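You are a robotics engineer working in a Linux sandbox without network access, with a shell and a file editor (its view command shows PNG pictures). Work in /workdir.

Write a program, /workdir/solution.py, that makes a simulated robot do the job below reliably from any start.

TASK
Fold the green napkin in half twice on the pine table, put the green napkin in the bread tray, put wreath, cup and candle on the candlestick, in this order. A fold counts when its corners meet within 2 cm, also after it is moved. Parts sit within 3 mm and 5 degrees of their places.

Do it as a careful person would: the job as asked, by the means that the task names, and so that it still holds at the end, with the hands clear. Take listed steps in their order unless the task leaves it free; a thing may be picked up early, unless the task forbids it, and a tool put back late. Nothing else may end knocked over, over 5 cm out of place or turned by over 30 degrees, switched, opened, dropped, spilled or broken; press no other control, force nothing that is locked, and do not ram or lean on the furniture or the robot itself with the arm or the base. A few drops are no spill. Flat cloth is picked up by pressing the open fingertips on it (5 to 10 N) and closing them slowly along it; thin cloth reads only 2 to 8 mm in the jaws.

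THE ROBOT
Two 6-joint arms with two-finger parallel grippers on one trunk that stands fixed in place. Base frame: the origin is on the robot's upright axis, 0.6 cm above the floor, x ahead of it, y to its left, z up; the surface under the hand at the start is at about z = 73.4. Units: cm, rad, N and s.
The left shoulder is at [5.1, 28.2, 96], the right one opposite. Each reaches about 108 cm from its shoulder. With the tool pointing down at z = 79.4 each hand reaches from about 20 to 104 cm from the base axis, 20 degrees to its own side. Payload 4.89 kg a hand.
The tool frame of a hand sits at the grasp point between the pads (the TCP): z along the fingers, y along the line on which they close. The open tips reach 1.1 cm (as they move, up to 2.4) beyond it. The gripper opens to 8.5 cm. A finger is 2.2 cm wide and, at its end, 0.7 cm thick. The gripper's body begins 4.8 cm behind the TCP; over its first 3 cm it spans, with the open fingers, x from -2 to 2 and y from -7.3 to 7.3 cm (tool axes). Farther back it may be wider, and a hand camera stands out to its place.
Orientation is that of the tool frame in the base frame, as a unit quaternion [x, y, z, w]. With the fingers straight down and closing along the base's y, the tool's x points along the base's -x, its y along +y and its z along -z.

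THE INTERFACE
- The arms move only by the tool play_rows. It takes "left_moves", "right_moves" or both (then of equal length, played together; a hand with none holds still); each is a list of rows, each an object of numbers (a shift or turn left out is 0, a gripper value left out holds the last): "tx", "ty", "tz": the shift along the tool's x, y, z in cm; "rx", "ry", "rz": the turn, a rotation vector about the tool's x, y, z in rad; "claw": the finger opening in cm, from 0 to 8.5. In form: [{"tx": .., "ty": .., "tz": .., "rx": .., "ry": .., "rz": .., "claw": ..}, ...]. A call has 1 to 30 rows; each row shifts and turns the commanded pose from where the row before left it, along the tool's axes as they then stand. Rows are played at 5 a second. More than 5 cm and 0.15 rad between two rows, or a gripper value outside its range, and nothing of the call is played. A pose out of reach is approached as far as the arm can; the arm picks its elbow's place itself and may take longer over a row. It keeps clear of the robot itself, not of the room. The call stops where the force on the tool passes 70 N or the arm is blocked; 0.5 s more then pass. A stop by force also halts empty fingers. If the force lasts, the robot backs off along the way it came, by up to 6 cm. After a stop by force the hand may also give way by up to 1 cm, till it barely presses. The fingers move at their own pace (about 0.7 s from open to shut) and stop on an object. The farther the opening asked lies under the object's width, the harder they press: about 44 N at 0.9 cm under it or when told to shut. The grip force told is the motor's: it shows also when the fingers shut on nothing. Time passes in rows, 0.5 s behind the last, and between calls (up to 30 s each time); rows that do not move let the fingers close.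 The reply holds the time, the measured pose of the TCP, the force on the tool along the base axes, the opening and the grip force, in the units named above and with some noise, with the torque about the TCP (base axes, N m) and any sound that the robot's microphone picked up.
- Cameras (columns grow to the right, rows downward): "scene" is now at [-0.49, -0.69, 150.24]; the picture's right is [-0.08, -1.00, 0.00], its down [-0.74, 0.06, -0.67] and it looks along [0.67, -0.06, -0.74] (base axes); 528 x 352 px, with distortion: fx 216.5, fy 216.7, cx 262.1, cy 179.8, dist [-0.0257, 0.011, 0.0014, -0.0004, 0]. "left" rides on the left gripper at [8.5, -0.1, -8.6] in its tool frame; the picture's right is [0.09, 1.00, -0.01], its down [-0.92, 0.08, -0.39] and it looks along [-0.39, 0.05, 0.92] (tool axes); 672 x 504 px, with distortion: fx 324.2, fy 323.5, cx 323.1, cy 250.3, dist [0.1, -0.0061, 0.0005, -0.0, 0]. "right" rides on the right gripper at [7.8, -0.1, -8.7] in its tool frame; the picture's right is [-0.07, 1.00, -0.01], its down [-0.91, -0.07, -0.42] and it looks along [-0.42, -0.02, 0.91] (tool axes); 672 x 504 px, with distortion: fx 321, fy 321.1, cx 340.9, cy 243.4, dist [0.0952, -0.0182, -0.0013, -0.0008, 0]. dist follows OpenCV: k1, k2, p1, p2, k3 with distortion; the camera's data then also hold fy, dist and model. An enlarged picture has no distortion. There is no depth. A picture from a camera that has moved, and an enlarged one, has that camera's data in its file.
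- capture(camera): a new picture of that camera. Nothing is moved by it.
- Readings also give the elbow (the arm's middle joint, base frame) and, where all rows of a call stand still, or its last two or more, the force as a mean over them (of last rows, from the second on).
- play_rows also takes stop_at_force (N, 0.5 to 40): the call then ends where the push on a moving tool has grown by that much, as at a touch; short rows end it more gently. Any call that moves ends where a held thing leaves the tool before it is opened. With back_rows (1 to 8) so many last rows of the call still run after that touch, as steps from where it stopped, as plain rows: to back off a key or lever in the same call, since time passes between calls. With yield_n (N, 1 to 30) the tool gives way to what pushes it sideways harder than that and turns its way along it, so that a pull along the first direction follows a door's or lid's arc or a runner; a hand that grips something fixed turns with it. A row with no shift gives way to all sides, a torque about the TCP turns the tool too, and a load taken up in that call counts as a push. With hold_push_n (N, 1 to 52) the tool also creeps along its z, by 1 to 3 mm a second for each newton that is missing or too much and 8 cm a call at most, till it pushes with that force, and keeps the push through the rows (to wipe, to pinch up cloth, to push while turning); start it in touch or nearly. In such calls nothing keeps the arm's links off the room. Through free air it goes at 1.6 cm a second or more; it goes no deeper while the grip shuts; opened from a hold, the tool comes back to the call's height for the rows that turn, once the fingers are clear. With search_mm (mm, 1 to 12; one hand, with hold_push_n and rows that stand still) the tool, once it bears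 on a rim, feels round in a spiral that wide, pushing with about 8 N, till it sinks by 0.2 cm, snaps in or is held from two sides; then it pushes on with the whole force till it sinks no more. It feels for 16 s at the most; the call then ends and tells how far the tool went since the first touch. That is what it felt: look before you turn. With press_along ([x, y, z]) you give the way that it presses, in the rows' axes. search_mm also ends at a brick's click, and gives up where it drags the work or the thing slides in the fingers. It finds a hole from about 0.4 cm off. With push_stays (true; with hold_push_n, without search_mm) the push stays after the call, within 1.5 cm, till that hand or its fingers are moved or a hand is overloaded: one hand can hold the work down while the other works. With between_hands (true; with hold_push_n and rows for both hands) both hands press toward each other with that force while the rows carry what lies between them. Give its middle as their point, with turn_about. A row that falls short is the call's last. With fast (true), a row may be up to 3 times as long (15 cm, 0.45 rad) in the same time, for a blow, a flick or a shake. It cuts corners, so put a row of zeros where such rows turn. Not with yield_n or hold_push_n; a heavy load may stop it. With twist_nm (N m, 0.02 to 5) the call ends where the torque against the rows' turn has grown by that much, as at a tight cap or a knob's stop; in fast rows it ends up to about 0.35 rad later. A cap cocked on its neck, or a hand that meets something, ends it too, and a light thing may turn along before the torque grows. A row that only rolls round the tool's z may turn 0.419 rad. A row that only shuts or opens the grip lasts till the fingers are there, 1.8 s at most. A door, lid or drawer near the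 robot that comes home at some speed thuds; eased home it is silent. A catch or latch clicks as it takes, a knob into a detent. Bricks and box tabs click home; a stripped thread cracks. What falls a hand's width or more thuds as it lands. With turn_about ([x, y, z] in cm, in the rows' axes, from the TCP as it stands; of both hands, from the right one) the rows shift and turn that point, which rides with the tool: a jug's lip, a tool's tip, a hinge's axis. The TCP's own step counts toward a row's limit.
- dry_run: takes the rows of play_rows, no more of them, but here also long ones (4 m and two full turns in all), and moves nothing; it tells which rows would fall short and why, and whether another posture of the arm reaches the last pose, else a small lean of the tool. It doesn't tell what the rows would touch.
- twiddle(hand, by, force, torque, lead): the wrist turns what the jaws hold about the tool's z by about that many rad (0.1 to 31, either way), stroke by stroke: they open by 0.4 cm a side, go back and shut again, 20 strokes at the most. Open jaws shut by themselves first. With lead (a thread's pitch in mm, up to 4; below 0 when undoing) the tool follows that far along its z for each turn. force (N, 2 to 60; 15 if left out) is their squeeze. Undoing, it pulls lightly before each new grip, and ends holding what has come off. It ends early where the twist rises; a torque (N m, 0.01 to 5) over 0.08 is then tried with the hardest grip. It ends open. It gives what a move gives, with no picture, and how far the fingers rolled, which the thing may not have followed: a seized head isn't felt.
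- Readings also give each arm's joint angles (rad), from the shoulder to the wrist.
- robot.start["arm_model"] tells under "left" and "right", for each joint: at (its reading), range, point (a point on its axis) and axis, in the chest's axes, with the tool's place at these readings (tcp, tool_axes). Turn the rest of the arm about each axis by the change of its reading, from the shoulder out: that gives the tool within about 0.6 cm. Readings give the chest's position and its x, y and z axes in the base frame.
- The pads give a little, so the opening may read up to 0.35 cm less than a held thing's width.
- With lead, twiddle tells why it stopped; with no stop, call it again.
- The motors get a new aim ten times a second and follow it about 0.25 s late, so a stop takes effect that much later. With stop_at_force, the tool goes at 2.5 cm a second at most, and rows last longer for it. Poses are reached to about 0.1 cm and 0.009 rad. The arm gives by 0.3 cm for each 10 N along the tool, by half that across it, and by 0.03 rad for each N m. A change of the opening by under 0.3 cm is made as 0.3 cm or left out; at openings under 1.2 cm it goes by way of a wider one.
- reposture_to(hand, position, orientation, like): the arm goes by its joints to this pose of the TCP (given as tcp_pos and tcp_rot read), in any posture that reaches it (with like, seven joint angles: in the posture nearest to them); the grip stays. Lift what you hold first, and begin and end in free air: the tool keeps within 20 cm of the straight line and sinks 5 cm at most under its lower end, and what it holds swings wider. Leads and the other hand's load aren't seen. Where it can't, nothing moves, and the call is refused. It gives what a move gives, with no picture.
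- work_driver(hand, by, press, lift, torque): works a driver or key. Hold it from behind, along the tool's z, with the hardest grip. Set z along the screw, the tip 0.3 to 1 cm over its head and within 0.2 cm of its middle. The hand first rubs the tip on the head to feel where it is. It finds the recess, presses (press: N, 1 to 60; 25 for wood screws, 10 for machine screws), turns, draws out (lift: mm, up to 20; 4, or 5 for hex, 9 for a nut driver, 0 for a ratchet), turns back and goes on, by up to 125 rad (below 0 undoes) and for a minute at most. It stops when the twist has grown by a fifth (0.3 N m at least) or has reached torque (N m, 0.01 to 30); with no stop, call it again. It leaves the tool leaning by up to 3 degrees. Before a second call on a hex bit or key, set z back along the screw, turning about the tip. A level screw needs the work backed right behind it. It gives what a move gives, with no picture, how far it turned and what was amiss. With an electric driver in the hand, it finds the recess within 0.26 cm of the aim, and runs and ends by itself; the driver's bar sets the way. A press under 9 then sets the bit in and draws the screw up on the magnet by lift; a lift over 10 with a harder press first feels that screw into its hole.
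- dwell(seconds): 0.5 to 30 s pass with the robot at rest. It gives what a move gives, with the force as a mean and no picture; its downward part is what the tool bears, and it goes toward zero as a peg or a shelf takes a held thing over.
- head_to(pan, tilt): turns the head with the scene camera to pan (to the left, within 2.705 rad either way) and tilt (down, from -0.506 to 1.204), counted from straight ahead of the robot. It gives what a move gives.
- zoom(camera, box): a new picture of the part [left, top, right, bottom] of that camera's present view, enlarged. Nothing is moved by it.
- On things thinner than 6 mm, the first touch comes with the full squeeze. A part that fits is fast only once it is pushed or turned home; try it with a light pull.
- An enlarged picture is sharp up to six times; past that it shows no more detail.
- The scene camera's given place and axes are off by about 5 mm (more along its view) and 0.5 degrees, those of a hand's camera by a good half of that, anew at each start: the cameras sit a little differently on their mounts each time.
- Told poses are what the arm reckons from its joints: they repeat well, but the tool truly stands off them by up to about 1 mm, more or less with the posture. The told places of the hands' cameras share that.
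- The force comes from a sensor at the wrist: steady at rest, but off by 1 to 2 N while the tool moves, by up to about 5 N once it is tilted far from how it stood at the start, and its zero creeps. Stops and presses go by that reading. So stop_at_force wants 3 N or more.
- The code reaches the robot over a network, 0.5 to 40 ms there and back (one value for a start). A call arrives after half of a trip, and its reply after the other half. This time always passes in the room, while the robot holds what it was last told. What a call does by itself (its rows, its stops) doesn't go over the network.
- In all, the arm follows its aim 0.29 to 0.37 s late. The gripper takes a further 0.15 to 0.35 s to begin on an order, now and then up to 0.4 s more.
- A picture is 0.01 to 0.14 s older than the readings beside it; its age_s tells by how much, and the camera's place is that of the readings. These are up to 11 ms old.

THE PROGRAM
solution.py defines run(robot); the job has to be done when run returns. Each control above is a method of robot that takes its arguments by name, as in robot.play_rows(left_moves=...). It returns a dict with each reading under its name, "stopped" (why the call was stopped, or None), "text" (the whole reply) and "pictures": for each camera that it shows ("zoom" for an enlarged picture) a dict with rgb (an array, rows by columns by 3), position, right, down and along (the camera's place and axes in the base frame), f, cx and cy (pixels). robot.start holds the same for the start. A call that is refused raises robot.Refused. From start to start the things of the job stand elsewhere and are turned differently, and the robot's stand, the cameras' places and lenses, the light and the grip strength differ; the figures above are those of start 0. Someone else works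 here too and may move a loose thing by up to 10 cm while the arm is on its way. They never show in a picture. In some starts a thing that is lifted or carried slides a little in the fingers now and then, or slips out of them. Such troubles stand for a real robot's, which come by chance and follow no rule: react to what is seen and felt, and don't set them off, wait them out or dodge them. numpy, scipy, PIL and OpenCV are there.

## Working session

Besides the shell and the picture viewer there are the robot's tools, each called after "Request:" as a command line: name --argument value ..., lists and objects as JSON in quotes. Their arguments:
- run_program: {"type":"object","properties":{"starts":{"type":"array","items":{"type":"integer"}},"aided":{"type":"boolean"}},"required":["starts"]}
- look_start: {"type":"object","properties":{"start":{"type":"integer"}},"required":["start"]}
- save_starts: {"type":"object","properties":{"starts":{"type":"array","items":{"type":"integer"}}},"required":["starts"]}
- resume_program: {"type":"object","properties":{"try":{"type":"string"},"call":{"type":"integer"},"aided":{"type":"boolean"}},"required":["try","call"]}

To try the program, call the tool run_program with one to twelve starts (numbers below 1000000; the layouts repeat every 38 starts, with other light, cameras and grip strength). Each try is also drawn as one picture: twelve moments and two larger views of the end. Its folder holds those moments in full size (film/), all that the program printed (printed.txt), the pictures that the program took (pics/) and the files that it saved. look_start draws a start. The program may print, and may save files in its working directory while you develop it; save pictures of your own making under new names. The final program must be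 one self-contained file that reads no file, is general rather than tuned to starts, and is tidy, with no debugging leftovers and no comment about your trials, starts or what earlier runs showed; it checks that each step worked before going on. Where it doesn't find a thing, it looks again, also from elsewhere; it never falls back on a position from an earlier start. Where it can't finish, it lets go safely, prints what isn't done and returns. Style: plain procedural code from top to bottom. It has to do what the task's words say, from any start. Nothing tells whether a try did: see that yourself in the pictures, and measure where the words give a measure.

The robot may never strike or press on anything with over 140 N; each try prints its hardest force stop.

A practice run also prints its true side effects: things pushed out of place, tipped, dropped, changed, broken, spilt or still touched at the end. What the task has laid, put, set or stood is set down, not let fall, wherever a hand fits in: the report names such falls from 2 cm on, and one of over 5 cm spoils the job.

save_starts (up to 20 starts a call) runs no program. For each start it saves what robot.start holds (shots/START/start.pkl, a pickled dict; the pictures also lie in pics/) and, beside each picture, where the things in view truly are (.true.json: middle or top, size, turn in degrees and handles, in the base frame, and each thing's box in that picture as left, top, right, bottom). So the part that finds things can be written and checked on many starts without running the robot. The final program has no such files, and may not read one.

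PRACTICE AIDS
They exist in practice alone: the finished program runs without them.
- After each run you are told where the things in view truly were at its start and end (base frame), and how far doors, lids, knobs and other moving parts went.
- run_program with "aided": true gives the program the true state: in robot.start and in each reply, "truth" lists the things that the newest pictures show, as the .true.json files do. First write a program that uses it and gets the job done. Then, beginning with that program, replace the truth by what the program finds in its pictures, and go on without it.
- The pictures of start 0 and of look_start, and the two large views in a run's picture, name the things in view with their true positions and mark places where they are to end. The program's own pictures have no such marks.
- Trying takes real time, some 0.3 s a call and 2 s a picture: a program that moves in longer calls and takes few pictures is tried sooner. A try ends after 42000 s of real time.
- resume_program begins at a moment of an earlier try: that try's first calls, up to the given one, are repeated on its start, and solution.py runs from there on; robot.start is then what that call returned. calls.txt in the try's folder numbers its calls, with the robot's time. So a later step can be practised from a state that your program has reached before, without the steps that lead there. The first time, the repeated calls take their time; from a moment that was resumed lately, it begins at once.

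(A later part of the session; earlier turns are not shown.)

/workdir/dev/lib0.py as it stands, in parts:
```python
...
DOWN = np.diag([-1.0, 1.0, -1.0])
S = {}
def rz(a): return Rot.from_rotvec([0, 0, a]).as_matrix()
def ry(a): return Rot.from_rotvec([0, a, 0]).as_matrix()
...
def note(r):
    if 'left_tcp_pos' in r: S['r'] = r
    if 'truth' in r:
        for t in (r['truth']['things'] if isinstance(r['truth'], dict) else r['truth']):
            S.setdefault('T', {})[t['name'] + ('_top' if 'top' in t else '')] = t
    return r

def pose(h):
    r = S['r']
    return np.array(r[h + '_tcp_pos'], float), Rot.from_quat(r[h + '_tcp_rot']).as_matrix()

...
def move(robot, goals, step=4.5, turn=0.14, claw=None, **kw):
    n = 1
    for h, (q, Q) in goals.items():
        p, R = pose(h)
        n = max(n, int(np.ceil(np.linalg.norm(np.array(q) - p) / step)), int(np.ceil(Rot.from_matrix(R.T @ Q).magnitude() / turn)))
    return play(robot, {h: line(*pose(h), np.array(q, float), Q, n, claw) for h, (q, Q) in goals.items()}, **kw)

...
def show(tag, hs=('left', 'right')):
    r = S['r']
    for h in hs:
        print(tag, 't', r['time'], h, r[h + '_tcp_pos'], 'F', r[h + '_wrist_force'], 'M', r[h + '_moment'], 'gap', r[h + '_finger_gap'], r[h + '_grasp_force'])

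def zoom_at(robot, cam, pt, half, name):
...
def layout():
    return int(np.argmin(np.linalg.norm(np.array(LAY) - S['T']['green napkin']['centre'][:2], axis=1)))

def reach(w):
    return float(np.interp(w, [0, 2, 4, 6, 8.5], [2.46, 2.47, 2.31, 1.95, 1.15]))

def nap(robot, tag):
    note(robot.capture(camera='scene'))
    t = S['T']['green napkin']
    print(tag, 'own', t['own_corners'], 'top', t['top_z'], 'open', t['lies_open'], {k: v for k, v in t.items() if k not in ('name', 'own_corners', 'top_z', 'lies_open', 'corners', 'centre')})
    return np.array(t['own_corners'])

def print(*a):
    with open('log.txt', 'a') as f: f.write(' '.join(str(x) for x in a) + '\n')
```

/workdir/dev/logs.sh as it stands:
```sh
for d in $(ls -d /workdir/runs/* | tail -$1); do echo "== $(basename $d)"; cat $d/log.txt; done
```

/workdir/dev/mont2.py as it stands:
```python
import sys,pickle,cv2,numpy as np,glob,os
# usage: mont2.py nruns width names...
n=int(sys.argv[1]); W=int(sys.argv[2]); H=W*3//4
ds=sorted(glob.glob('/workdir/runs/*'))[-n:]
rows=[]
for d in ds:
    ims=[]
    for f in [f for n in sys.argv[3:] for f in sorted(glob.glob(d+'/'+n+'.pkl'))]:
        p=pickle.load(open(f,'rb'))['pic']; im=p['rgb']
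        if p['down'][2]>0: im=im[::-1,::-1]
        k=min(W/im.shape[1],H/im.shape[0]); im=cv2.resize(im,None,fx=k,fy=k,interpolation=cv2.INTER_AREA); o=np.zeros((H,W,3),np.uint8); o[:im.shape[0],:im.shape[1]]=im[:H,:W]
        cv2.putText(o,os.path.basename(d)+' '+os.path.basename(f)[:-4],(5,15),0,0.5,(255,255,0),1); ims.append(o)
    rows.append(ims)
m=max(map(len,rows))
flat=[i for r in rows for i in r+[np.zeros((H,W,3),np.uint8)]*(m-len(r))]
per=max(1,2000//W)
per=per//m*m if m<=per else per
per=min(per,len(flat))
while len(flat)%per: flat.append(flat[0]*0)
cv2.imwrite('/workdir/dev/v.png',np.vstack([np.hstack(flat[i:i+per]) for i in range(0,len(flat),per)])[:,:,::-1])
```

View /workdir/dev/v.png

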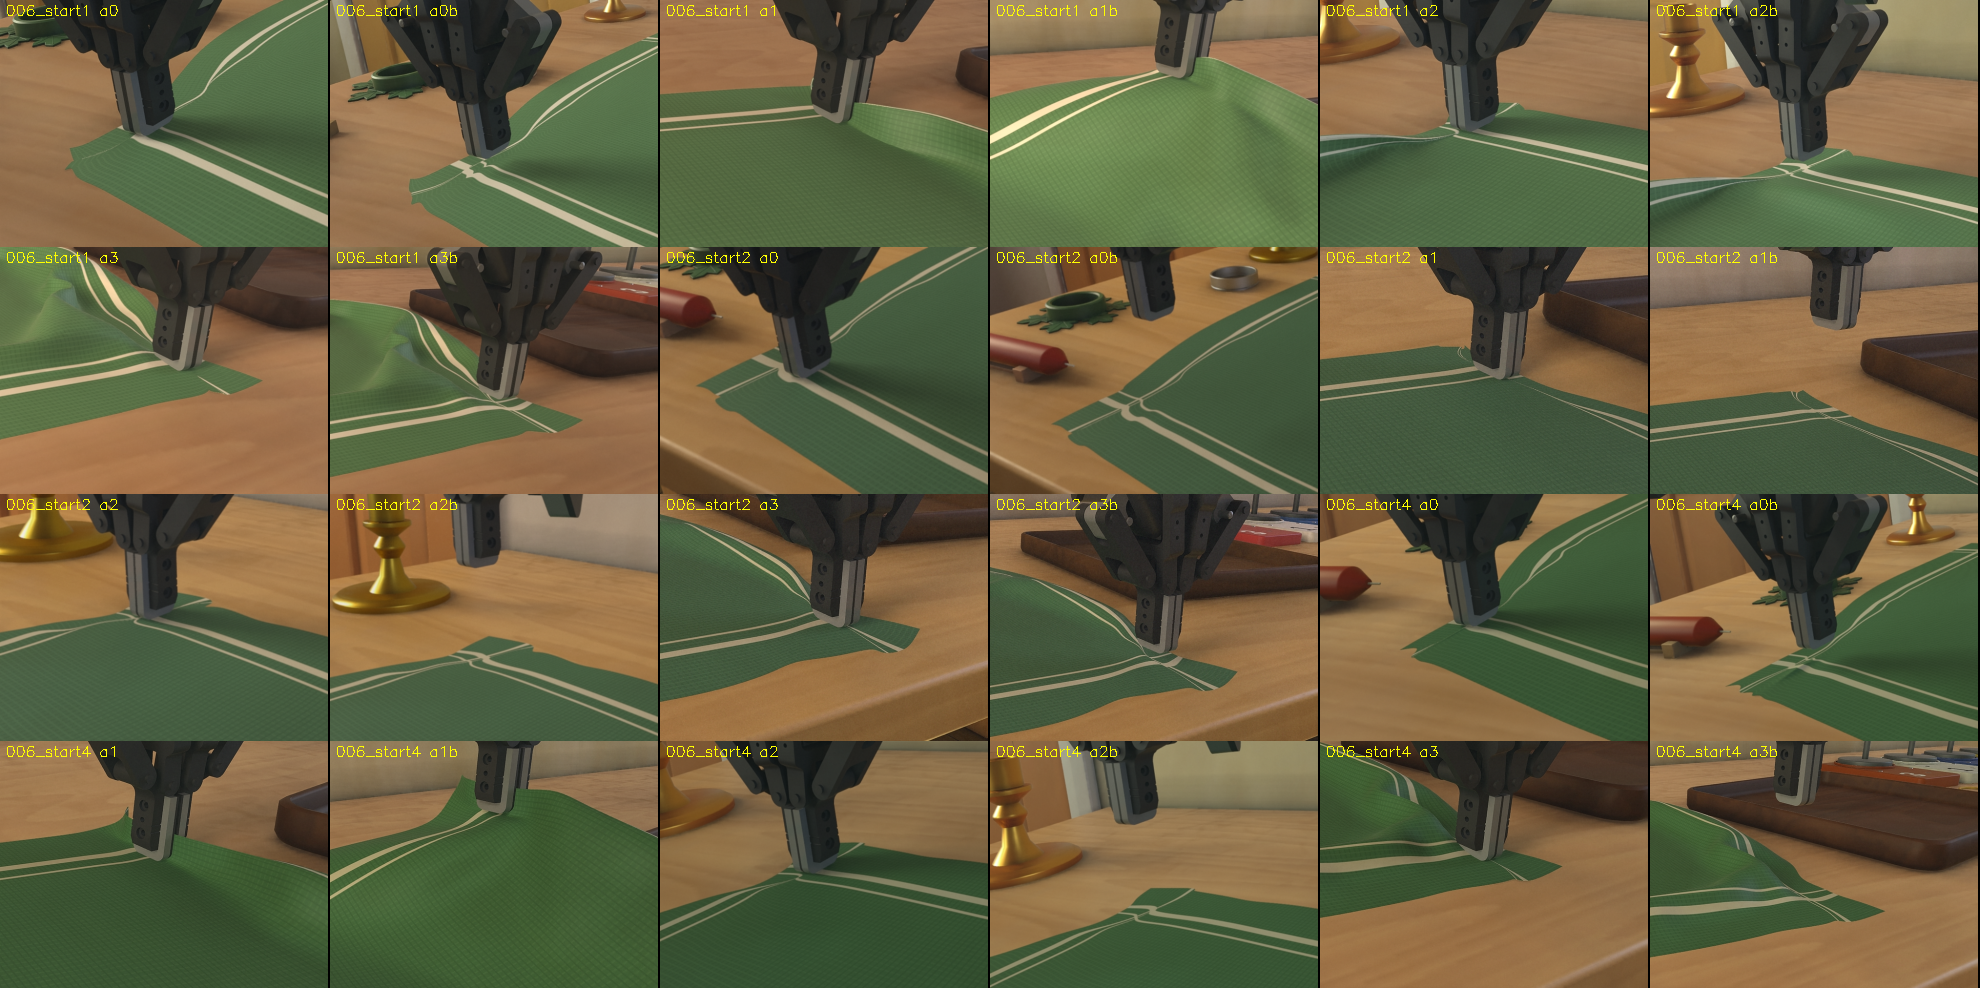

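```bash
cd /workdir/dev; cat > e5.py <<'E'

def run(robot):
    note(robot.start)
    T = S['T']
    z0 = T['pine table_top']['top'][2]
    L = layout()
    # (along the closing line from the edge to the middle, across from the other edge, opening, force, yaw)
    V = {1: [(u, 0.6, 6, 7, 0) for u in (3.5, 4.3, 5.1, 5.9, 6.7, 7.5)],
         2: [(6, v, 7, 7, 0) for v in (0, 1.5, 2.5, 3.3, 5, 10)],
         4: [(u, u, 7, f, 0) for u, f in ((10, 5), (10, 10), (10, 20), (11.6, 5), (11.6, 20), (20, 7))],
         8: [(u, u, w, 7, y) for u, w, y in ((3, 6, -.785), (4, 8, -.785), (6, 7, -.785), (4, 7, .785), (6, 7, .785), (6, 7, .3))]}[L]
    h = 'left'
    move(robot, {'right': ([55, -35, z0 + 25], DOWN)})
    for k, (u, v, w, F, yaw) in enumerate(V):
        note(robot.capture(camera='scene'))
        C = np.array(T['green napkin']['own_corners'])
        c = C[0]; ex = (C[2] - C[1]); ex /= np.linalg.norm(ex); ey = (C[2] - C[3]); ey /= np.linalg.norm(ey)
        g = c + ex * v + ey * u; g[2] = z0
        R = rz(np.arctan2(ex[1], ex[0]) + yaw) @ DOWN
        move(robot, {h: (g + [0, 0, reach(w) + 0.8], R)}, claw=w)
        r = move(robot, {h: (g, R)}, step=0.2, stop_at_force=4)
        out = []
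        note(robot.play_rows(left_moves=[{}] * 2, hold_push_n=F))
        for b in np.arange(w - 0.35, w - 3, -0.35):
            r = note(robot.play_rows(left_moves=[{'claw': float(b)}, {}], hold_push_n=F))
            out.append('%.1f:%.1f' % (w - r['left_finger_gap'], T['green napkin']['top_z'] - z0))
        zoom_at(robot, h, g, 5, 'a%d' % k)
        out.append('pic %.1f' % (T['green napkin']['top_z'] - z0))
        r = note(robot.play_rows(left_moves=[{'claw': float(b)} for b in np.linspace(w - 2.8, w + 0.3, 5)[1:]], hold_push_n=F))
        move(robot, {h: (g + [0, 0, 4], R)}, step=1)
        note(robot.capture(camera='scene'))
        C = np.array(T['green napkin']['own_corners'])
        print((u, v, w, F, yaw), ' '.join(out), '| after top %.1f' % (T['green napkin']['top_z'] - z0), np.linalg.norm(C - np.roll(C, 1, 0), axis=1).round(1)[:2])
E
cat lib0.py e5.py > ../solution.py
```

```text
(no output)
```

Request:
run_program --starts '[1,2,4,8]' --aided true

```text
start 1: the program ran to its end; ended at 118 s after 103 calls; force stops 0; side effects: none; picture: runs/007_start1/film.png
truly, at the start (base frame, cm): green napkin middle [61.0, -8.6, 73.7], its own corners [[42.1, 12.4, 73.7], [39.9, -27.5, 73.7], [79.9, -29.7, 73.7], [82.1, 10.3, 73.7]], 100% lying open; pine table top [70.7, -57.9, 73.7], turned -179.0 degrees; bread tray top [61.2, -45.1, 74.3], turned -93.0 degrees; brass candlestick middle [86.4, 24.8, 78.4], turned 29.0 degrees; leaf wreath middle [55.1, 27.6, 74.5], turned 87.0 degrees; drip cup middle [59.6, 18.5, 74.5], turned -94.0 degrees; red candle middle [43.2, 25.6, 75.0], turned -42.0 degrees; bread tray middle [61.2, -45.1, 74.9], turned -93.0 degrees; candle rest middle [42.6, 25.4, 74.2], turned -63.0 degrees
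truly, at the end (base frame, cm): green napkin middle [58.3, -6.6, 73.7], its own corners [[40.2, 6.5, 73.7], [36.4, -21.8, 73.7], [75.9, -28.0, 73.7], [78.6, 11.9, 73.7]], 91% lying open; pine table top [70.7, -57.9, 73.7], turned -179.0 degrees; bread tray top [61.2, -45.1, 74.3], turned -93.0 degrees; brass candlestick middle [86.4, 24.8, 78.4], turned 29.0 degrees; leaf wreath middle [55.1, 27.6, 74.5], turned 87.0 degrees; red candle middle [43.2, 25.6, 75.0], turned -42.0 degrees; candle rest middle [42.6, 25.4, 74.2], turned -63.0 degrees; bread tray middle [61.2, -45.1, 74.9], turned -93.0 degrees

start 2: the program ran to its end; ended at 122 s after 103 calls; force stops 0; side effects: none; picture: runs/007_start2/film.png
truly, at the start (base frame, cm): green napkin middle [56.6, -6.2, 74.6], its own corners [[37.3, 14.5, 74.6], [35.9, -25.5, 74.6], [75.9, -26.9, 74.6], [77.3, 13.1, 74.6]], 100% lying open; pine table top [68.8, -56.2, 74.6], turned 180.0 degrees; bread tray top [60.9, -41.1, 75.2], turned -98.0 degrees; brass candlestick middle [78.9, 25.1, 79.4], turned 0.0 degrees; leaf wreath middle [50.8, 29.5, 75.3], turned 59.0 degrees; drip cup middle [65.1, 21.8, 75.3], turned -69.0 degrees; red candle middle [40.9, 24.0, 76.0], turned 95.0 degrees; bread tray middle [60.9, -41.1, 75.9], turned -98.0 degrees; candle rest middle [40.9, 24.4, 75.1], turned -85.0 degrees; door lever middle [106.4, 55.4, 102.6], turned to -0.0 degrees (shut 0.0, open 40.0)
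truly, at the end (base frame, cm): green napkin middle [53.9, -4.1, 74.6], its own corners [[36.1, 6.8, 74.6], [31.8, -18.0, 74.4], [71.1, -25.6, 74.6], [73.7, 14.3, 74.6]], 87% lying open; pine table top [68.8, -56.2, 74.6], turned 180.0 degrees; bread tray top [60.9, -41.1, 75.2], turned -98.0 degrees; brass candlestick middle [78.9, 25.1, 79.4], turned 0.0 degrees; leaf wreath middle [50.8, 29.5, 75.3], turned 59.0 degrees; drip cup middle [65.1, 21.8, 75.3], turned -69.0 degrees; red candle middle [40.9, 24.0, 76.0], turned 95.0 degrees; candle rest middle [40.9, 24.4, 75.1], turned -85.0 degrees; bread tray middle [60.9, -41.1, 75.9], turned -98.0 degrees; small table lamp middle [77.5, -71.2, 90.7], turned -90.0 degrees; green lead middle [48.6, -71.5, 74.8]
truly, parts that move: door lever turns from 0 (shut) to 40 (open) degrees: -0 at the start, -0 to -0 on the way, -0 at the end

start 4: the program ran to its end; ended at 207 s after 103 calls; force stops 0; side effects: none; picture: runs/007_start4/film.png
truly, at the start (base frame, cm): green napkin middle [62.1, -0.1, 73.4], its own corners [[42.8, 20.6, 73.4], [41.4, -19.4, 73.4], [81.4, -20.8, 73.4], [82.8, 19.2, 73.4]], 100% lying open; pine table top [72.6, -49.8, 73.4], turned -178.0 degrees; bread tray top [61.0, -36.7, 74.0], turned -81.0 degrees; brass candlestick middle [83.7, 31.3, 78.3], turned 24.0 degrees; leaf wreath middle [59.7, 28.1, 74.2], turned 120.0 degrees; drip cup middle [70.2, 39.7, 74.2], turned -25.0 degrees; red candle middle [45.4, 30.3, 74.8], turned 101.0 degrees; candle rest middle [45.3, 30.7, 73.9], turned -79.0 degrees; bread tray middle [61.0, -36.7, 74.7], turned -81.0 degrees
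truly, at the end (base frame, cm): green napkin middle [61.9, 7.0, 73.5], its own corners [[53.7, 25.8, 73.4], [41.3, -8.7, 73.4], [81.2, -11.1, 73.4], [73.7, 23.6, 73.4]], 75% lying open; pine table top [72.6, -49.8, 73.4], turned -178.0 degrees; bread tray top [61.0, -36.7, 74.0], turned -81.0 degrees; leaf wreath middle [59.7, 28.1, 74.2], turned 120.0 degrees; red candle middle [45.4, 30.3, 74.8], turned 101.0 degrees; bread tray middle [61.0, -36.7, 74.7], turned -81.0 degrees; green lead middle [53.0, -65.8, 73.6]; small table lamp middle [81.8, -64.4, 88.7], turned -88.0 degrees; yellow lead middle [61.5, -66.8, 73.9]; white lead middle [50.2, -68.3, 73.8]; candle rest middle [45.3, 30.7, 73.9], turned -79.0 degrees

start 8: the program ran to its end; ended at 120 s after 103 calls; force stops 0; side effects: none; picture: runs/007_start8/film.png
truly, at the start (base frame, cm): green napkin middle [60.2, -3.7, 73.1], its own corners [[40.8, 16.9, 73.1], [39.6, -23.1, 73.1], [79.6, -24.3, 73.1], [80.8, 15.7, 73.1]], 100% lying open; pine table top [63.8, -54.5, 73.1], turned 178.0 degrees; bread tray top [46.1, -41.5, 73.6], turned -92.0 degrees; brass candlestick middle [71.4, 28.1, 77.9], turned 180.0 degrees; leaf wreath middle [52.5, 34.1, 73.8], turned 159.0 degrees; drip cup middle [50.6, 20.5, 73.8], turned -99.0 degrees; red candle middle [36.8, 28.1, 74.5], turned 99.0 degrees; door lever middle [104.5, 56.0, 101.1], turned to -0.0 degrees (shut 0.0, open 40.0); candle rest middle [36.7, 28.5, 73.6], turned -81.0 degrees
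truly, at the end (base frame, cm): green napkin middle [57.5, -0.2, 73.1], its own corners [[45.7, 16.1, 73.1], [36.4, -17.4, 73.1], [76.3, -20.5, 73.1], [76.1, 19.6, 73.1]], 88% lying open; pine table top [63.8, -54.5, 73.1], turned 178.0 degrees; bread tray top [46.1, -41.5, 73.6], turned -92.0 degrees; brass candlestick middle [71.4, 28.1, 77.9], turned 180.0 degrees; leaf wreath middle [52.5, 34.1, 73.8], turned 159.0 degrees; drip cup middle [50.6, 20.5, 73.8], turned -99.0 degrees; red candle middle [36.8, 28.1, 74.5], turned 99.0 degrees; candle rest middle [36.7, 28.5, 73.6], turned -81.0 degrees; bread tray middle [46.1, -41.5, 74.2], turned -92.0 degrees; small table lamp middle [72.1, -69.8, 87.7], turned -92.0 degrees; green lead middle [43.3, -69.3, 73.3]; yellow lead middle [52.5, -71.2, 73.3]
truly, parts that move: door lever turns from 0 (shut) to 40 (open) degrees: -0 at the start, -0 to -0 on the way, -0 at the end
```

```bash
cd /workdir/dev; sh logs.sh 4 | sed 's/M \[[^]]*\]//'; python3 mont2.py 4 330 'a*'
```

```text
== 007_start1
(3.5, 0.6, 6, 7, 0) 0.4:0.0 0.7:0.0 1.1:0.0 1.4:0.0 1.8:0.0 2.1:0.0 2.5:0.0 2.8:0.1 pic 0.1 | after top 0.0 [39.7 37.8]
(4.3, 0.6, 6, 7, 0) 0.3:0.0 0.7:0.0 1.1:0.0 1.4:0.0 1.8:0.0 2.1:0.1 2.5:0.1 2.8:0.1 pic 0.1 | after top 0.0 [39.3 36. ]
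(5.1, 0.6, 6, 7, 0) 0.4:0.0 0.7:0.0 1.0:0.0 1.4:0.0 1.8:0.0 2.1:0.0 2.5:0.0 2.8:0.0 pic 0.0 | after top 0.0 [39.  34.1]
(5.9, 0.6, 6, 7, 0) 0.4:0.0 0.7:0.0 1.1:0.0 1.4:0.0 1.8:0.0 2.1:0.0 2.5:0.0 2.9:0.0 pic 0.0 | after top 0.0 [39. 32.]
(6.7, 0.6, 6, 7, 0) 0.3:0.0 0.7:0.0 1.0:0.0 1.4:0.1 1.8:0.0 2.2:0.0 2.4:0.0 2.9:0.0 pic 0.0 | after top 0.0 [38.9 30.2]
(7.5, 0.6, 6, 7, 0) 0.4:0.0 0.7:0.0 1.1:0.0 1.4:0.0 1.8:0.0 2.1:0.0 2.5:0.0 2.9:0.0 pic 0.0 | after top 0.0 [38.8 28.6]
== 007_start2
(6, 0, 7, 7, 0) 0.5:0.0 0.8:0.0 1.2:0.0 1.5:0.0 1.8:0.0 2.3:0.0 2.5:0.0 2.9:0.0 pic 0.0 | after top 0.0 [39.3 37.1]
(6, 1.5, 7, 7, 0) 0.6:0.0 0.6:0.0 1.2:0.0 1.5:0.0 1.9:0.0 2.2:0.0 2.6:0.0 2.9:0.0 pic 0.0 | after top 0.0 [39.  34.2]
(6, 2.5, 7, 7, 0) 0.3:0.0 0.9:0.0 1.1:0.0 1.5:0.0 1.9:0.0 2.1:0.0 2.6:0.0 3.0:0.0 pic 0.0 | after top 0.0 [38.7 31.8]
(6, 3.3, 7, 7, 0) 0.5:0.0 0.8:0.0 1.2:0.0 1.5:0.0 1.8:0.0 2.3:0.0 2.5:0.0 2.9:0.0 pic 0.0 | after top 0.0 [38.7 29.8]
(6, 5, 7, 7, 0) 0.5:0.0 1.0:0.0 1.0:0.0 1.6:0.0 1.8:0.0 2.2:0.0 2.5:0.0 3.0:0.0 pic 0.0 | after top 0.0 [38.5 27.4]
(6, 10, 7, 7, 0) 0.6:0.0 0.6:0.0 1.3:0.0 1.4:0.0 2.0:0.0 2.2:0.0 2.5:0.0 2.9:0.0 pic 0.0 | after top 0.0 [38.3 25.2]
== 007_start4
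(10, 10, 7, 5, 0) 0.3:0.0 0.8:0.0 1.1:0.0 1.5:0.0 1.8:0.0 2.2:0.0 2.6:0.0 2.8:0.0 pic 0.0 | after top 0.0 [36.1 39.5]
(10, 10, 7, 10, 0) 0.4:0.0 0.8:0.0 1.0:0.0 1.4:0.0 1.8:0.0 2.3:0.0 2.5:0.0 2.9:0.0 pic 0.0 | after top 0.0 [33.4 39. ]
stopped: stopped in row 6 (left hand): the held thing left the tool; the comman
(10, 10, 7, 20, 0) 0.3:0.0 0.6:0.0 1.1:0.0 -1.8:0.0 -1.8:0.0 -1.8:0.0 -1.8:0.0 -1.8:0.0 pic 0.0 | after top 0.0 [25.1 37.1]
(11.6, 11.6, 7, 5, 0) 0.5:0.0 0.7:0.0 1.2:0.0 1.4:0.0 1.9:0.0 2.1:0.0 2.6:0.0 2.8:0.0 pic 0.0 | after top 0.0 [23.5 37.1]
stopped: stopped in row 6 (left hand): the held thing left the tool; the comman
(11.6, 11.6, 7, 20, 0) 0.0:0.7 0.3:2.2 -1.8:3.7 -1.8:3.7 -1.8:3.7 -1.8:3.7 -1.8:3.7 -1.8:3.7 pic 3.7 | after top 2.8 [18.6 36.8]
(20, 20, 7, 7, 0) 0.5:2.3 0.8:2.2 1.2:2.0 1.5:1.9 1.8:1.7 2.2:1.8 2.4:2.2 2.9:2.4 pic 2.4 | after top 2.1 [20.1 36.7]
== 007_start8
(3, 3, 6, 7, -0.785) 0.5:0.0 0.8:0.0 1.2:0.0 1.5:0.0 1.8:0.0 2.2:0.0 2.5:0.0 2.9:0.0 pic 0.0 | after top 0.0 [38.2 39.3]
(4, 4, 8, 7, -0.785) 0.5:0.0 0.7:0.0 1.1:0.0 1.5:0.0 1.8:0.0 2.2:0.0 2.5:0.0 2.9:0.0 pic 0.0 | after top 0.0 [37.5 38.1]
(6, 6, 7, 7, -0.785) 0.5:0.0 0.7:0.0 1.2:0.0 1.4:0.0 1.8:0.0 2.2:0.0 2.5:0.0 2.9:0.0 pic 0.0 | after top 0.0 [35.9 37.7]
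(4, 4, 7, 7, 0.785) 0.5:0.0 0.7:0.0 1.2:0.0 1.4:0.0 1.9:0.0 2.2:0.0 2.5:0.0 2.9:0.0 pic 0.0 | after top 0.0 [34.5 36.2]
(6, 6, 7, 7, 0.785) 0.5:0.0 0.7:0.0 1.1:0.0 1.4:0.0 1.8:0.0 2.2:0.0 2.5:0.0 2.9:0.0 pic 0.0 | after top 0.0 [33.1 34.9]
(6, 6, 7, 7, 0.3) 0.5:0.0 0.8:0.0 1.1:0.0 1.5:0.0 1.8:0.0 2.2:0.0 2.6:0.0 2.8:0.0 pic 0.0 | after top 0.0 [30.6 34.8]
```

View /workdir/dev/v.png

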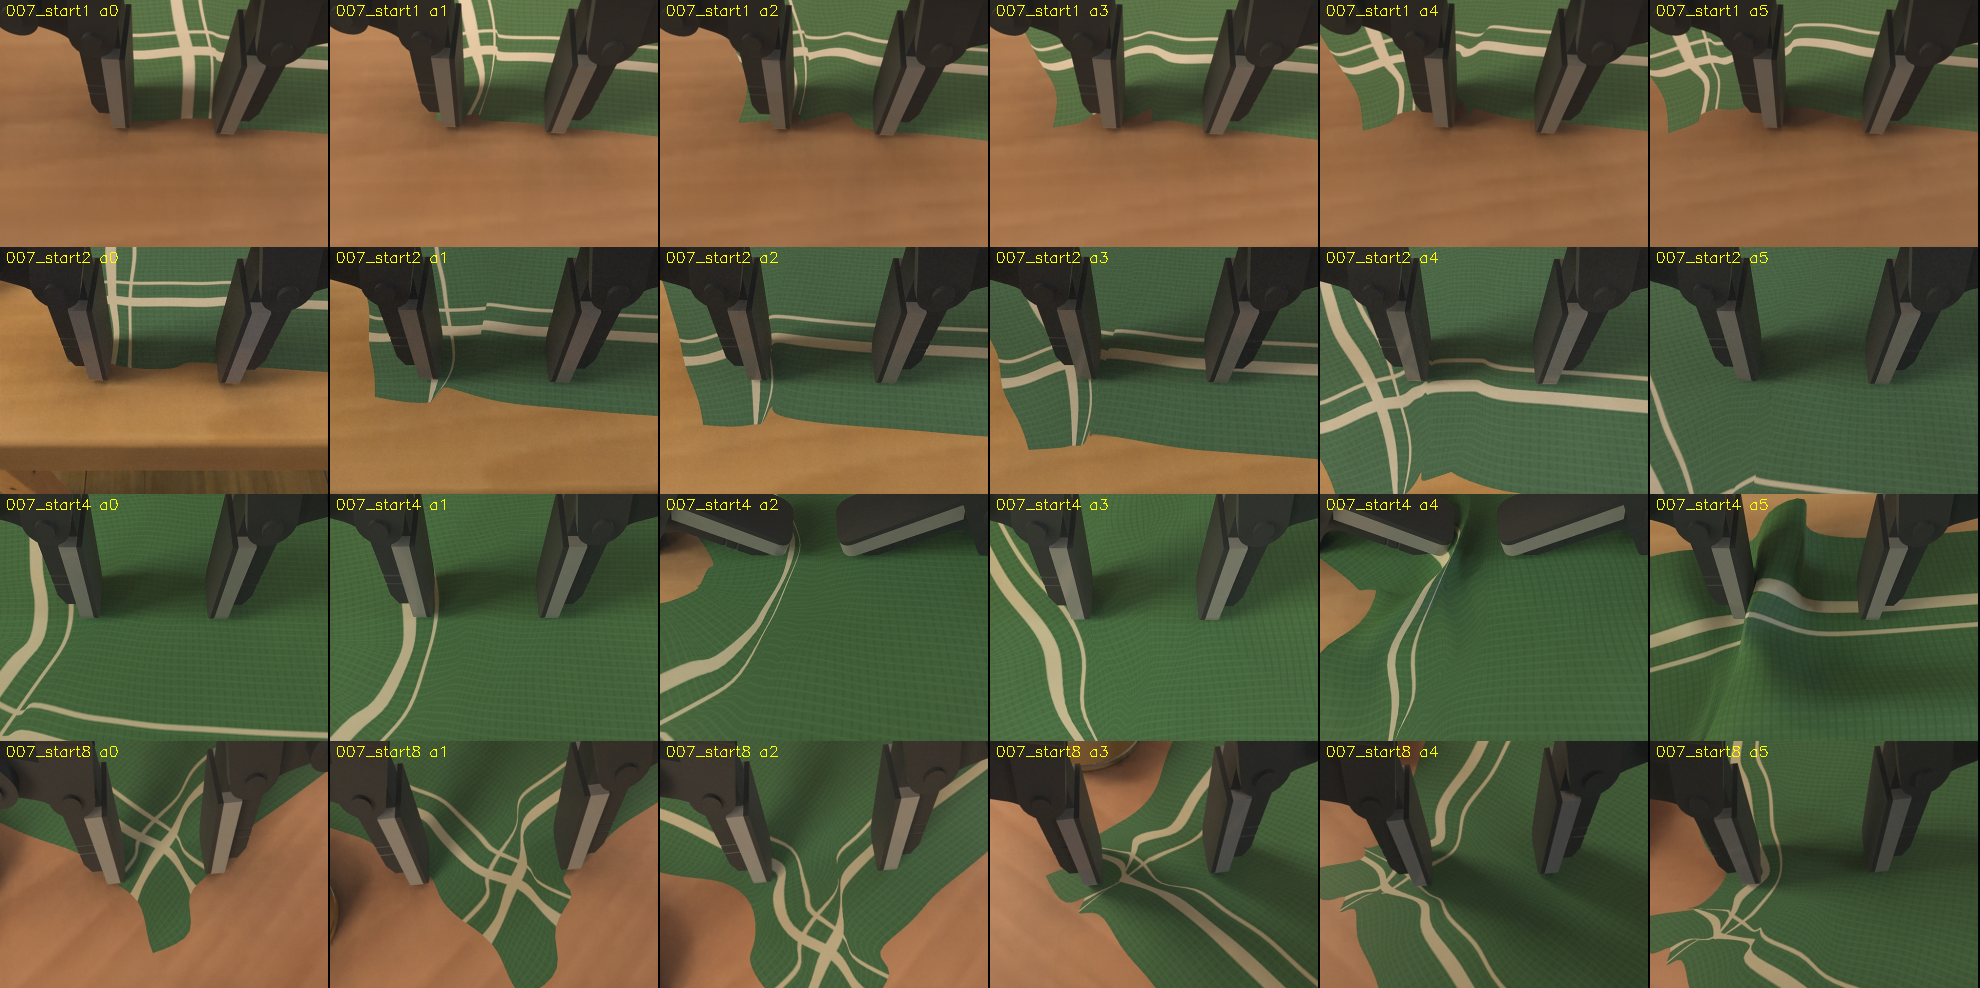

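```bash
cd /workdir/dev; cat > e6.py <<'E'

def unit(v):
    v = np.array(v, float); return v / np.linalg.norm(v)

def run(robot):
    note(robot.start)
    T = S['T']
    z0 = T['pine table_top']['top'][2]
    L = layout()
    if L == 10:
        C = np.array(T['green napkin']['own_corners'])
        edge = T['pine table_top']['top'][0] - 34
        ga, gb = C[0] + [6, -3, 0], C[1] + [6, 3, 0]
        for k, over in enumerate([1.2, 2.2, 3.2, 4.5]):
            C = nap(robot, 'k%d edge %.1f' % (k, edge))
            ga, gb = C[0] + [6, -3, 0], C[1] + [6, 3, 0]; ga[2] = gb[2] = z0
            move(robot, {'left': (ga + [0, 0, 8], DOWN), 'right': (gb + [0, 0, 8], DOWN)}, claw=2)
            move(robot, {'left': (ga + [0, 0, 2.45], DOWN), 'right': (gb + [0, 0, 2.45], DOWN)}, step=1); show('press')
            note(robot.play_rows(left_moves=[{'tx': float(C[0][0] - edge + over) / 8}] * 8, right_moves=[{'tx': float(C[1][0] - edge + over) / 8}] * 8, hold_push_n=4)); show('drag')
            Rv = rz(1.2) @ ry(-1.0) @ DOWN
            move(robot, {'left': (pose('left')[0] + [0, 0, 12], DOWN), 'right': (pose('right')[0] + [0, 0, 12], DOWN)})
            move(robot, {'right': ([edge - 4, 0, z0 + 14], Rv)}, claw=8)
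            zoom_at(robot, 'right', [edge, 17, z0], 8, 'a%d' % k)
            move(robot, {'right': ([edge + 5, -15, z0 + 14], DOWN)}, claw=2)
        nap(robot, 'end')
        return
    V = {1: [('corner', 1.0, 5.5, 4), ('corner', 2.0, 7.5, 4), ('corner', 2.8, 8.5, 4), ('corner', 0.3, 4, 4)],
         2: [('corner', 1.0, 5.5, 9), ('corner', 2.0, 7.5, 9), ('corner', 2.8, 8.5, 8), ('corner', 4, 8.5, 8)],
         4: [('fast', 0, 8.5, 5), ('fast', 0, 6, 5), ('fast', 0, 4, 5), ('fast', 0, 7, 5)]}[L]
    for k, (mode, d, w, F) in enumerate(V):
        C = np.array(note(robot.capture(camera='scene')) and T['green napkin']['own_corners'])
        i = [0, 1, 2, 3][k]
        sx, sy = [(-1, 1), (-1, -1), (1, -1), (1, 1)][k]
        c = C[i]; dg = unit(unit(C[i - 1] - c) + unit(C[(i + 1) % 4] - c))
        h = 'left' if sy > 0 else 'right'; o = 'right' if sy > 0 else 'left'
        if mode == 'corner':
            g = c + d * dg; R = rz((np.arctan2(dg[1], dg[0]) + np.pi / 2) % np.pi - np.pi / 2) @ DOWN
        else:
            g = c - [sx * 3, sy * (w / 2 + 0.5), 0]; R = DOWN
        g[2] = z0
        Rv = rz(0.5 * sy) @ ry(-0.9) @ DOWN
        move(robot, {h: (g + [0, 0, 14], R), o: (g + [-12, -sy * 22, 14], Rv)}, claw=w)
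        move(robot, {h: (g + [0, 0, reach(w) + 0.8], R)})
        r = move(robot, {h: (g, R)}, step=0.2, stop_at_force=4); print('--', mode, d, w, F); show('touch', [h])
        if mode == 'corner':
            r = note(robot.play_rows(**{h + '_moves': [{}] * 2 + [{'claw': 0}] + [{}] * 3}, hold_push_n=F)); show('close', [h])
        else:
            dz = reach(0) - reach(w)
            r = note(robot.play_rows(**{h + '_moves': [{'tz': 0.12}, {}, {'claw': 0, 'tz': -0.3 * dz}, {'tz': -0.5 * dz}, {'tz': -0.2 * dz}, {}, {}]})); show('close', [h])
        zoom_at(robot, o, g, 6, 'a%d' % k)
        move(robot, {h: (g + [-sx, -sy, 7], R)}, step=0.5); show('lift', [h])
        zoom_at(robot, o, g + [0, 0, 3], 7, 'a%db' % k)
        note(robot.capture(camera='scene')); print('top', round(T['green napkin']['top_z'] - z0, 1))
        move(robot, {h: (g + [sx * 1, sy * 1, 3], R)}, step=1)
        note(robot.play_rows(**{h + '_moves': [{'claw': 4}, {}]}))
        move(robot, {h: (g + [0, 0, 14], R)}, step=3)
E
cat lib0.py e6.py > ../solution.py
```

```text
(no output)
```

Request:
run_program --starts '[1,2,4,10]' --aided true

```text
start 1: the program ran to its end; ended at 88 s after 60 calls; force stops 0; side effects: none; picture: runs/008_start1/film.png
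truly, at the start (base frame, cm): green napkin middle [61.0, -8.6, 73.7], its own corners [[42.1, 12.4, 73.7], [39.9, -27.5, 73.7], [79.9, -29.7, 73.7], [82.1, 10.3, 73.7]], 100% lying open; pine table top [70.7, -57.9, 73.7], turned -179.0 degrees; bread tray top [61.2, -45.1, 74.3], turned -93.0 degrees; brass candlestick middle [86.4, 24.8, 78.4], turned 29.0 degrees; leaf wreath middle [55.1, 27.6, 74.5], turned 87.0 degrees; drip cup middle [59.6, 18.5, 74.5], turned -94.0 degrees; red candle middle [43.2, 25.6, 75.0], turned -42.0 degrees; bread tray middle [61.2, -45.1, 74.9], turned -93.0 degrees; candle rest middle [42.6, 25.4, 74.2], turned -63.0 degrees
truly, at the end (base frame, cm): green napkin middle [62.9, -8.9, 73.9], its own corners [[45.4, 11.1, 73.8], [42.1, -27.1, 73.7], [79.9, -28.8, 74.5], [83.2, 8.0, 73.7]], 94% lying open; bread tray top [61.2, -45.1, 74.3], turned -93.0 degrees; brass candlestick middle [86.4, 24.8, 78.4], turned 29.0 degrees; leaf wreath middle [55.1, 27.6, 74.5], turned 87.0 degrees; drip cup middle [59.6, 18.5, 74.5], turned -94.0 degrees; red candle middle [43.2, 25.6, 75.0], turned -42.0 degrees; bread tray middle [61.2, -45.1, 74.9], turned -93.0 degrees

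start 2: the program ran to its end; ended at 96 s after 60 calls; force stops 0; side effects: none; picture: runs/008_start2/film.png
truly, at the start (base frame, cm): green napkin middle [56.6, -6.2, 74.6], its own corners [[37.3, 14.5, 74.6], [35.9, -25.5, 74.6], [75.9, -26.9, 74.6], [77.3, 13.1, 74.6]], 100% lying open; pine table top [68.8, -56.2, 74.6], turned 180.0 degrees; bread tray top [60.9, -41.1, 75.2], turned -98.0 degrees; brass candlestick middle [78.9, 25.1, 79.4], turned 0.0 degrees; leaf wreath middle [50.8, 29.5, 75.3], turned 59.0 degrees; drip cup middle [65.1, 21.8, 75.3], turned -69.0 degrees; red candle middle [40.9, 24.0, 76.0], turned 95.0 degrees; bread tray middle [60.9, -41.1, 75.9], turned -98.0 degrees; candle rest middle [40.9, 24.4, 75.1], turned -85.0 degrees; door lever middle [106.4, 55.4, 102.6], turned to -0.0 degrees (shut 0.0, open 40.0)
truly, at the end (base frame, cm): green napkin middle [62.2, -4.1, 74.8], its own corners [[44.8, 15.9, 74.6], [42.3, -23.0, 74.6], [80.0, -22.6, 74.6], [79.5, 11.2, 75.4]], 85% lying open; brass candlestick middle [78.9, 25.1, 79.4], turned 0.0 degrees; leaf wreath middle [50.8, 29.5, 75.3], turned 59.0 degrees; drip cup middle [65.1, 21.8, 75.3], turned -69.0 degrees; red candle middle [40.9, 24.0, 76.0], turned 95.0 degrees; bread tray middle [60.9, -41.1, 75.9], turned -98.0 degrees; candle rest middle [40.9, 24.4, 75.1], turned -85.0 degrees
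truly, parts that move: door lever turns from 0 (shut) to 40 (open) degrees: -0 at the start, -0 to -0 on the way, -0 at the end

start 4: the program ran to its end; ended at 64 s after 56 calls; force stops 0; side effects: none; picture: runs/008_start4/film.png
truly, at the start (base frame, cm): green napkin middle [62.1, -0.1, 73.4], its own corners [[42.8, 20.6, 73.4], [41.4, -19.4, 73.4], [81.4, -20.8, 73.4], [82.8, 19.2, 73.4]], 100% lying open; pine table top [72.6, -49.8, 73.4], turned -178.0 degrees; bread tray top [61.0, -36.7, 74.0], turned -81.0 degrees; brass candlestick middle [83.7, 31.3, 78.3], turned 24.0 degrees; leaf wreath middle [59.7, 28.1, 74.2], turned 120.0 degrees; drip cup middle [70.2, 39.7, 74.2], turned -25.0 degrees; red candle middle [45.4, 30.3, 74.8], turned 101.0 degrees; candle rest middle [45.3, 30.7, 73.9], turned -79.0 degrees; bread tray middle [61.0, -36.7, 74.7], turned -81.0 degrees
truly, at the end (base frame, cm): green napkin middle [61.1, 0.2, 73.4], its own corners [[44.3, 17.1, 73.4], [41.3, -14.3, 73.4], [78.6, -17.4, 73.8], [80.2, 16.2, 73.4]], 85% lying open; pine table top [72.6, -49.8, 73.4], turned -178.0 degrees; brass candlestick middle [83.7, 31.3, 78.3], turned 24.0 degrees; leaf wreath middle [59.7, 28.1, 74.2], turned 120.0 degrees; drip cup middle [70.2, 39.7, 74.2], turned -25.0 degrees; red candle middle [45.4, 30.3, 74.8], turned 101.0 degrees; bread tray middle [61.0, -36.7, 74.7], turned -81.0 degrees; candle rest middle [45.3, 30.7, 73.9], turned -79.0 degrees

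start 10: the program ran to its end; ended at 53 s after 37 calls; force stops 0; side effects: none; picture: runs/008_start10/film.png
truly, at the start (base frame, cm): green napkin middle [63.7, 0.3, 74.1], its own corners [[43.5, 20.0, 74.1], [43.9, -19.9, 74.1], [83.9, -19.5, 74.1], [83.5, 20.5, 74.1]], 100% lying open; pine table top [71.1, -51.1, 74.1], turned -180.0 degrees; bread tray top [65.4, -37.8, 74.7], turned -85.0 degrees; brass candlestick middle [85.3, 33.8, 78.7], turned -99.0 degrees; leaf wreath middle [57.7, 35.7, 74.8], turned -79.0 degrees; drip cup middle [53.8, 23.9, 74.8], turned -99.0 degrees; red candle middle [45.7, 30.3, 75.3], turned 59.0 degrees; candle rest middle [45.9, 31.2, 74.6], turned -73.0 degrees; bread tray middle [65.4, -37.8, 75.3], turned -85.0 degrees
truly, at the end (base frame, cm): green napkin middle [52.7, 0.2, 74.0], its own corners [[33.4, 20.1, 72.0], [33.6, -19.9, 71.9], [72.7, -19.7, 74.1], [72.5, 20.3, 74.1]], 100% lying open; bread tray top [65.4, -37.8, 74.7], turned -85.0 degrees; brass candlestick middle [85.3, 33.8, 78.7], turned -99.0 degrees; leaf wreath middle [57.7, 35.7, 74.8], turned -79.0 degrees; drip cup middle [53.8, 23.9, 74.8], turned -99.0 degrees; red candle middle [45.7, 30.3, 75.3], turned 59.0 degrees; candle rest middle [45.9, 31.2, 74.6], turned -73.0 degrees; bread tray middle [65.4, -37.8, 75.3], turned -85.0 degrees
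```

```bash
cd /workdir/dev; sh logs.sh 4 | sed 's/M \[[^]]*\]//' | grep -v -E '^(touch|press)'; python3 mont2.py 4 330 'a*'
```

```text
== 008_start1
-- corner 1.0 5.5 4
close t 8.8 left [42.77, 11.66, 76.19] F [-0.5, 0.8, 6.9]  gap 0.0 14.6
stopped: stopped in row 4 (left hand): the held thing left the tool; the comman
lift t 10.1 left [43.06, 11.38, 77.52] F [-0.2, 0.2, -0.2]  gap 0.0 14.3
top 0.8
-- corner 2.0 7.5 4
close t 44.1 right [32.94, -10.72, 87.74] F [0.7, 0.0, -0.7]  gap 0.0 19.5
lift t 47.3 right [35.1, -13.47, 86.21] F [0.4, -0.1, -0.2]  gap 0.0 19.5
top 0.8
-- corner 2.8 8.5 4
close t 65.7 right [76.99, -27.05, 76.1] F [-0.6, -0.2, 3.7]  gap 0.0 21.8
stopped: stopped in row 4 (right hand): the held thing left the tool; the comma
lift t 66.9 right [76.65, -26.72, 77.42] F [-0.5, 0.0, -0.3]  gap 0.0 21.8
top 1.9
-- corner 0.3 4 4
close t 80.4 left [83.29, 7.77, 76.19] F [-0.2, 0.2, 4.4]  gap 0.0 17.9
lift t 83.1 left [82.29, 6.79, 80.54] F [0.0, 0.2, -0.3]  gap 0.0 17.9
top 1.8
== 008_start10
k0 edge 37.1 own [[43.5, 20.0, 74.1], [43.9, -19.9, 74.1], [83.9, -19.5, 74.1], [83.5, 20.5, 74.1]] top 74.1 open 1.0 {}
drag t 6.0 left [42.04, 16.99, 76.61] F [1.0, -1.1, 3.2]  gap 2.04 0.1
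drag t 6.0 right [41.99, -16.95, 76.63] F [1.3, -0.1, 3.1]  gap 2.04 0.3
k1 edge 37.1 own [[36.0, 20.2, 74.1], [35.9, -19.8, 74.1], [75.9, -19.9, 74.1], [76.0, 20.1, 74.1]] top 74.1 open 1.0 {}
drag t 19.0 left [40.96, 17.24, 76.58] F [1.3, -0.6, 3.9]  gap 2.04 0.2
drag t 19.0 right [41.01, -16.76, 76.61] F [1.2, -0.3, 4.3]  gap 1.95 0.1
k2 edge 37.1 own [[35.0, 20.2, 74.1], [35.0, -19.8, 74.1], [75.0, -19.7, 74.1], [75.0, 20.3, 74.1]] top 74.1 open 1.0 {}
drag t 33.1 left [39.95, 17.16, 76.6] F [1.4, 0.1, 4.1]  gap 2.04 0.3
drag t 33.1 right [39.92, -16.78, 76.63] F [0.9, 0.4, 4.1]  gap 2.04 0.1
k3 edge 37.1 own [[34.0, 20.2, 73.6], [33.9, -19.8, 73.7], [73.9, -19.9, 74.1], [73.9, 20.1, 74.1]] top 74.1 open 1.0 {}
drag t 46.1 left [38.7, 17.18, 76.61] F [0.3, -0.1, 2.6]  gap 2.04 0.0
drag t 46.1 right [38.7, -16.83, 76.61] F [1.5, -0.2, 3.4]  gap 2.01 0.1
end own [[33.4, 20.1, 72.0], [33.6, -19.9, 71.9], [72.7, -19.7, 74.1], [72.5, 20.3, 74.1]] top 74.2 open 1.0 {}
== 008_start2
-- corner 1.0 5.5 9
close t 12.6 left [38.0, 13.76, 76.96] F [-4.7, 1.6, 10.5]  gap 0.03 0.6
lift t 15.3 left [39.02, 12.79, 81.35] F [-0.7, 0.4, -0.1]  gap 0.03 0.1
top 0.0
-- corner 2.0 7.5 9
close t 51.4 right [27.12, -8.27, 87.7] F [0.1, -0.4, 0.5]  gap 0.0 22.7
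lift t 53.8 right [27.85, -9.24, 87.29] F [0.2, -0.1, 0.5]  gap 0.0 22.6
top 0.0
-- corner 2.8 8.5 8
close t 70.0 right [73.89, -24.62, 77.19] F [0.6, -0.2, 8.3]  gap 0.03 7.5
stopped: stopped in row 5 (right hand): the held thing left the tool; the comma
lift t 71.4 right [73.37, -24.26, 78.7] F [0.4, 0.2, 0.3]  gap 0.0 0.1
top 0.4
-- corner 4 8.5 8
close t 88.6 left [76.34, 7.97, 77.07] F [0.2, 1.1, 7.9]  gap 0.2 14.7
lift t 91.3 left [75.09, 6.99, 81.07] F [0.3, 0.6, -0.1]  gap 0.2 14.7
top 5.4
== 008_start4
-- fast 0 8.5 5
close t 8.0 left [45.86, 15.83, 75.87] F [0.1, 0.1, 3.1]  gap 0.0 25.0
lift t 10.7 left [46.77, 14.8, 80.21] F [-0.1, 0.2, -0.2]  gap 0.0 24.8
top 0.0
-- fast 0 6 5
close t 22.6 right [42.15, -12.46, 75.91] F [0.3, 0.7, 3.5]  gap 0.15 0.0
lift t 25.2 right [43.11, -11.41, 80.27] F [-0.1, 0.0, -0.4]  gap 0.0 25.0
top 0.0
-- fast 0 4 5
close t 41.9 right [74.66, -18.24, 75.89] F [-0.8, 0.0, 5.0]  gap 0.12 0.9
lift t 44.5 right [73.59, -17.35, 80.3] F [-0.3, -0.2, -0.4]  gap 0.09 0.0
top 0.4
-- fast 0 7 5
close t 56.9 left [77.62, 12.89, 75.88] F [-0.2, 0.3, 2.4]  gap 0.0 24.6
lift t 59.6 left [76.63, 11.86, 80.38] F [0.0, 0.4, 0.0]  gap 0.0 23.9
top 0.4
```

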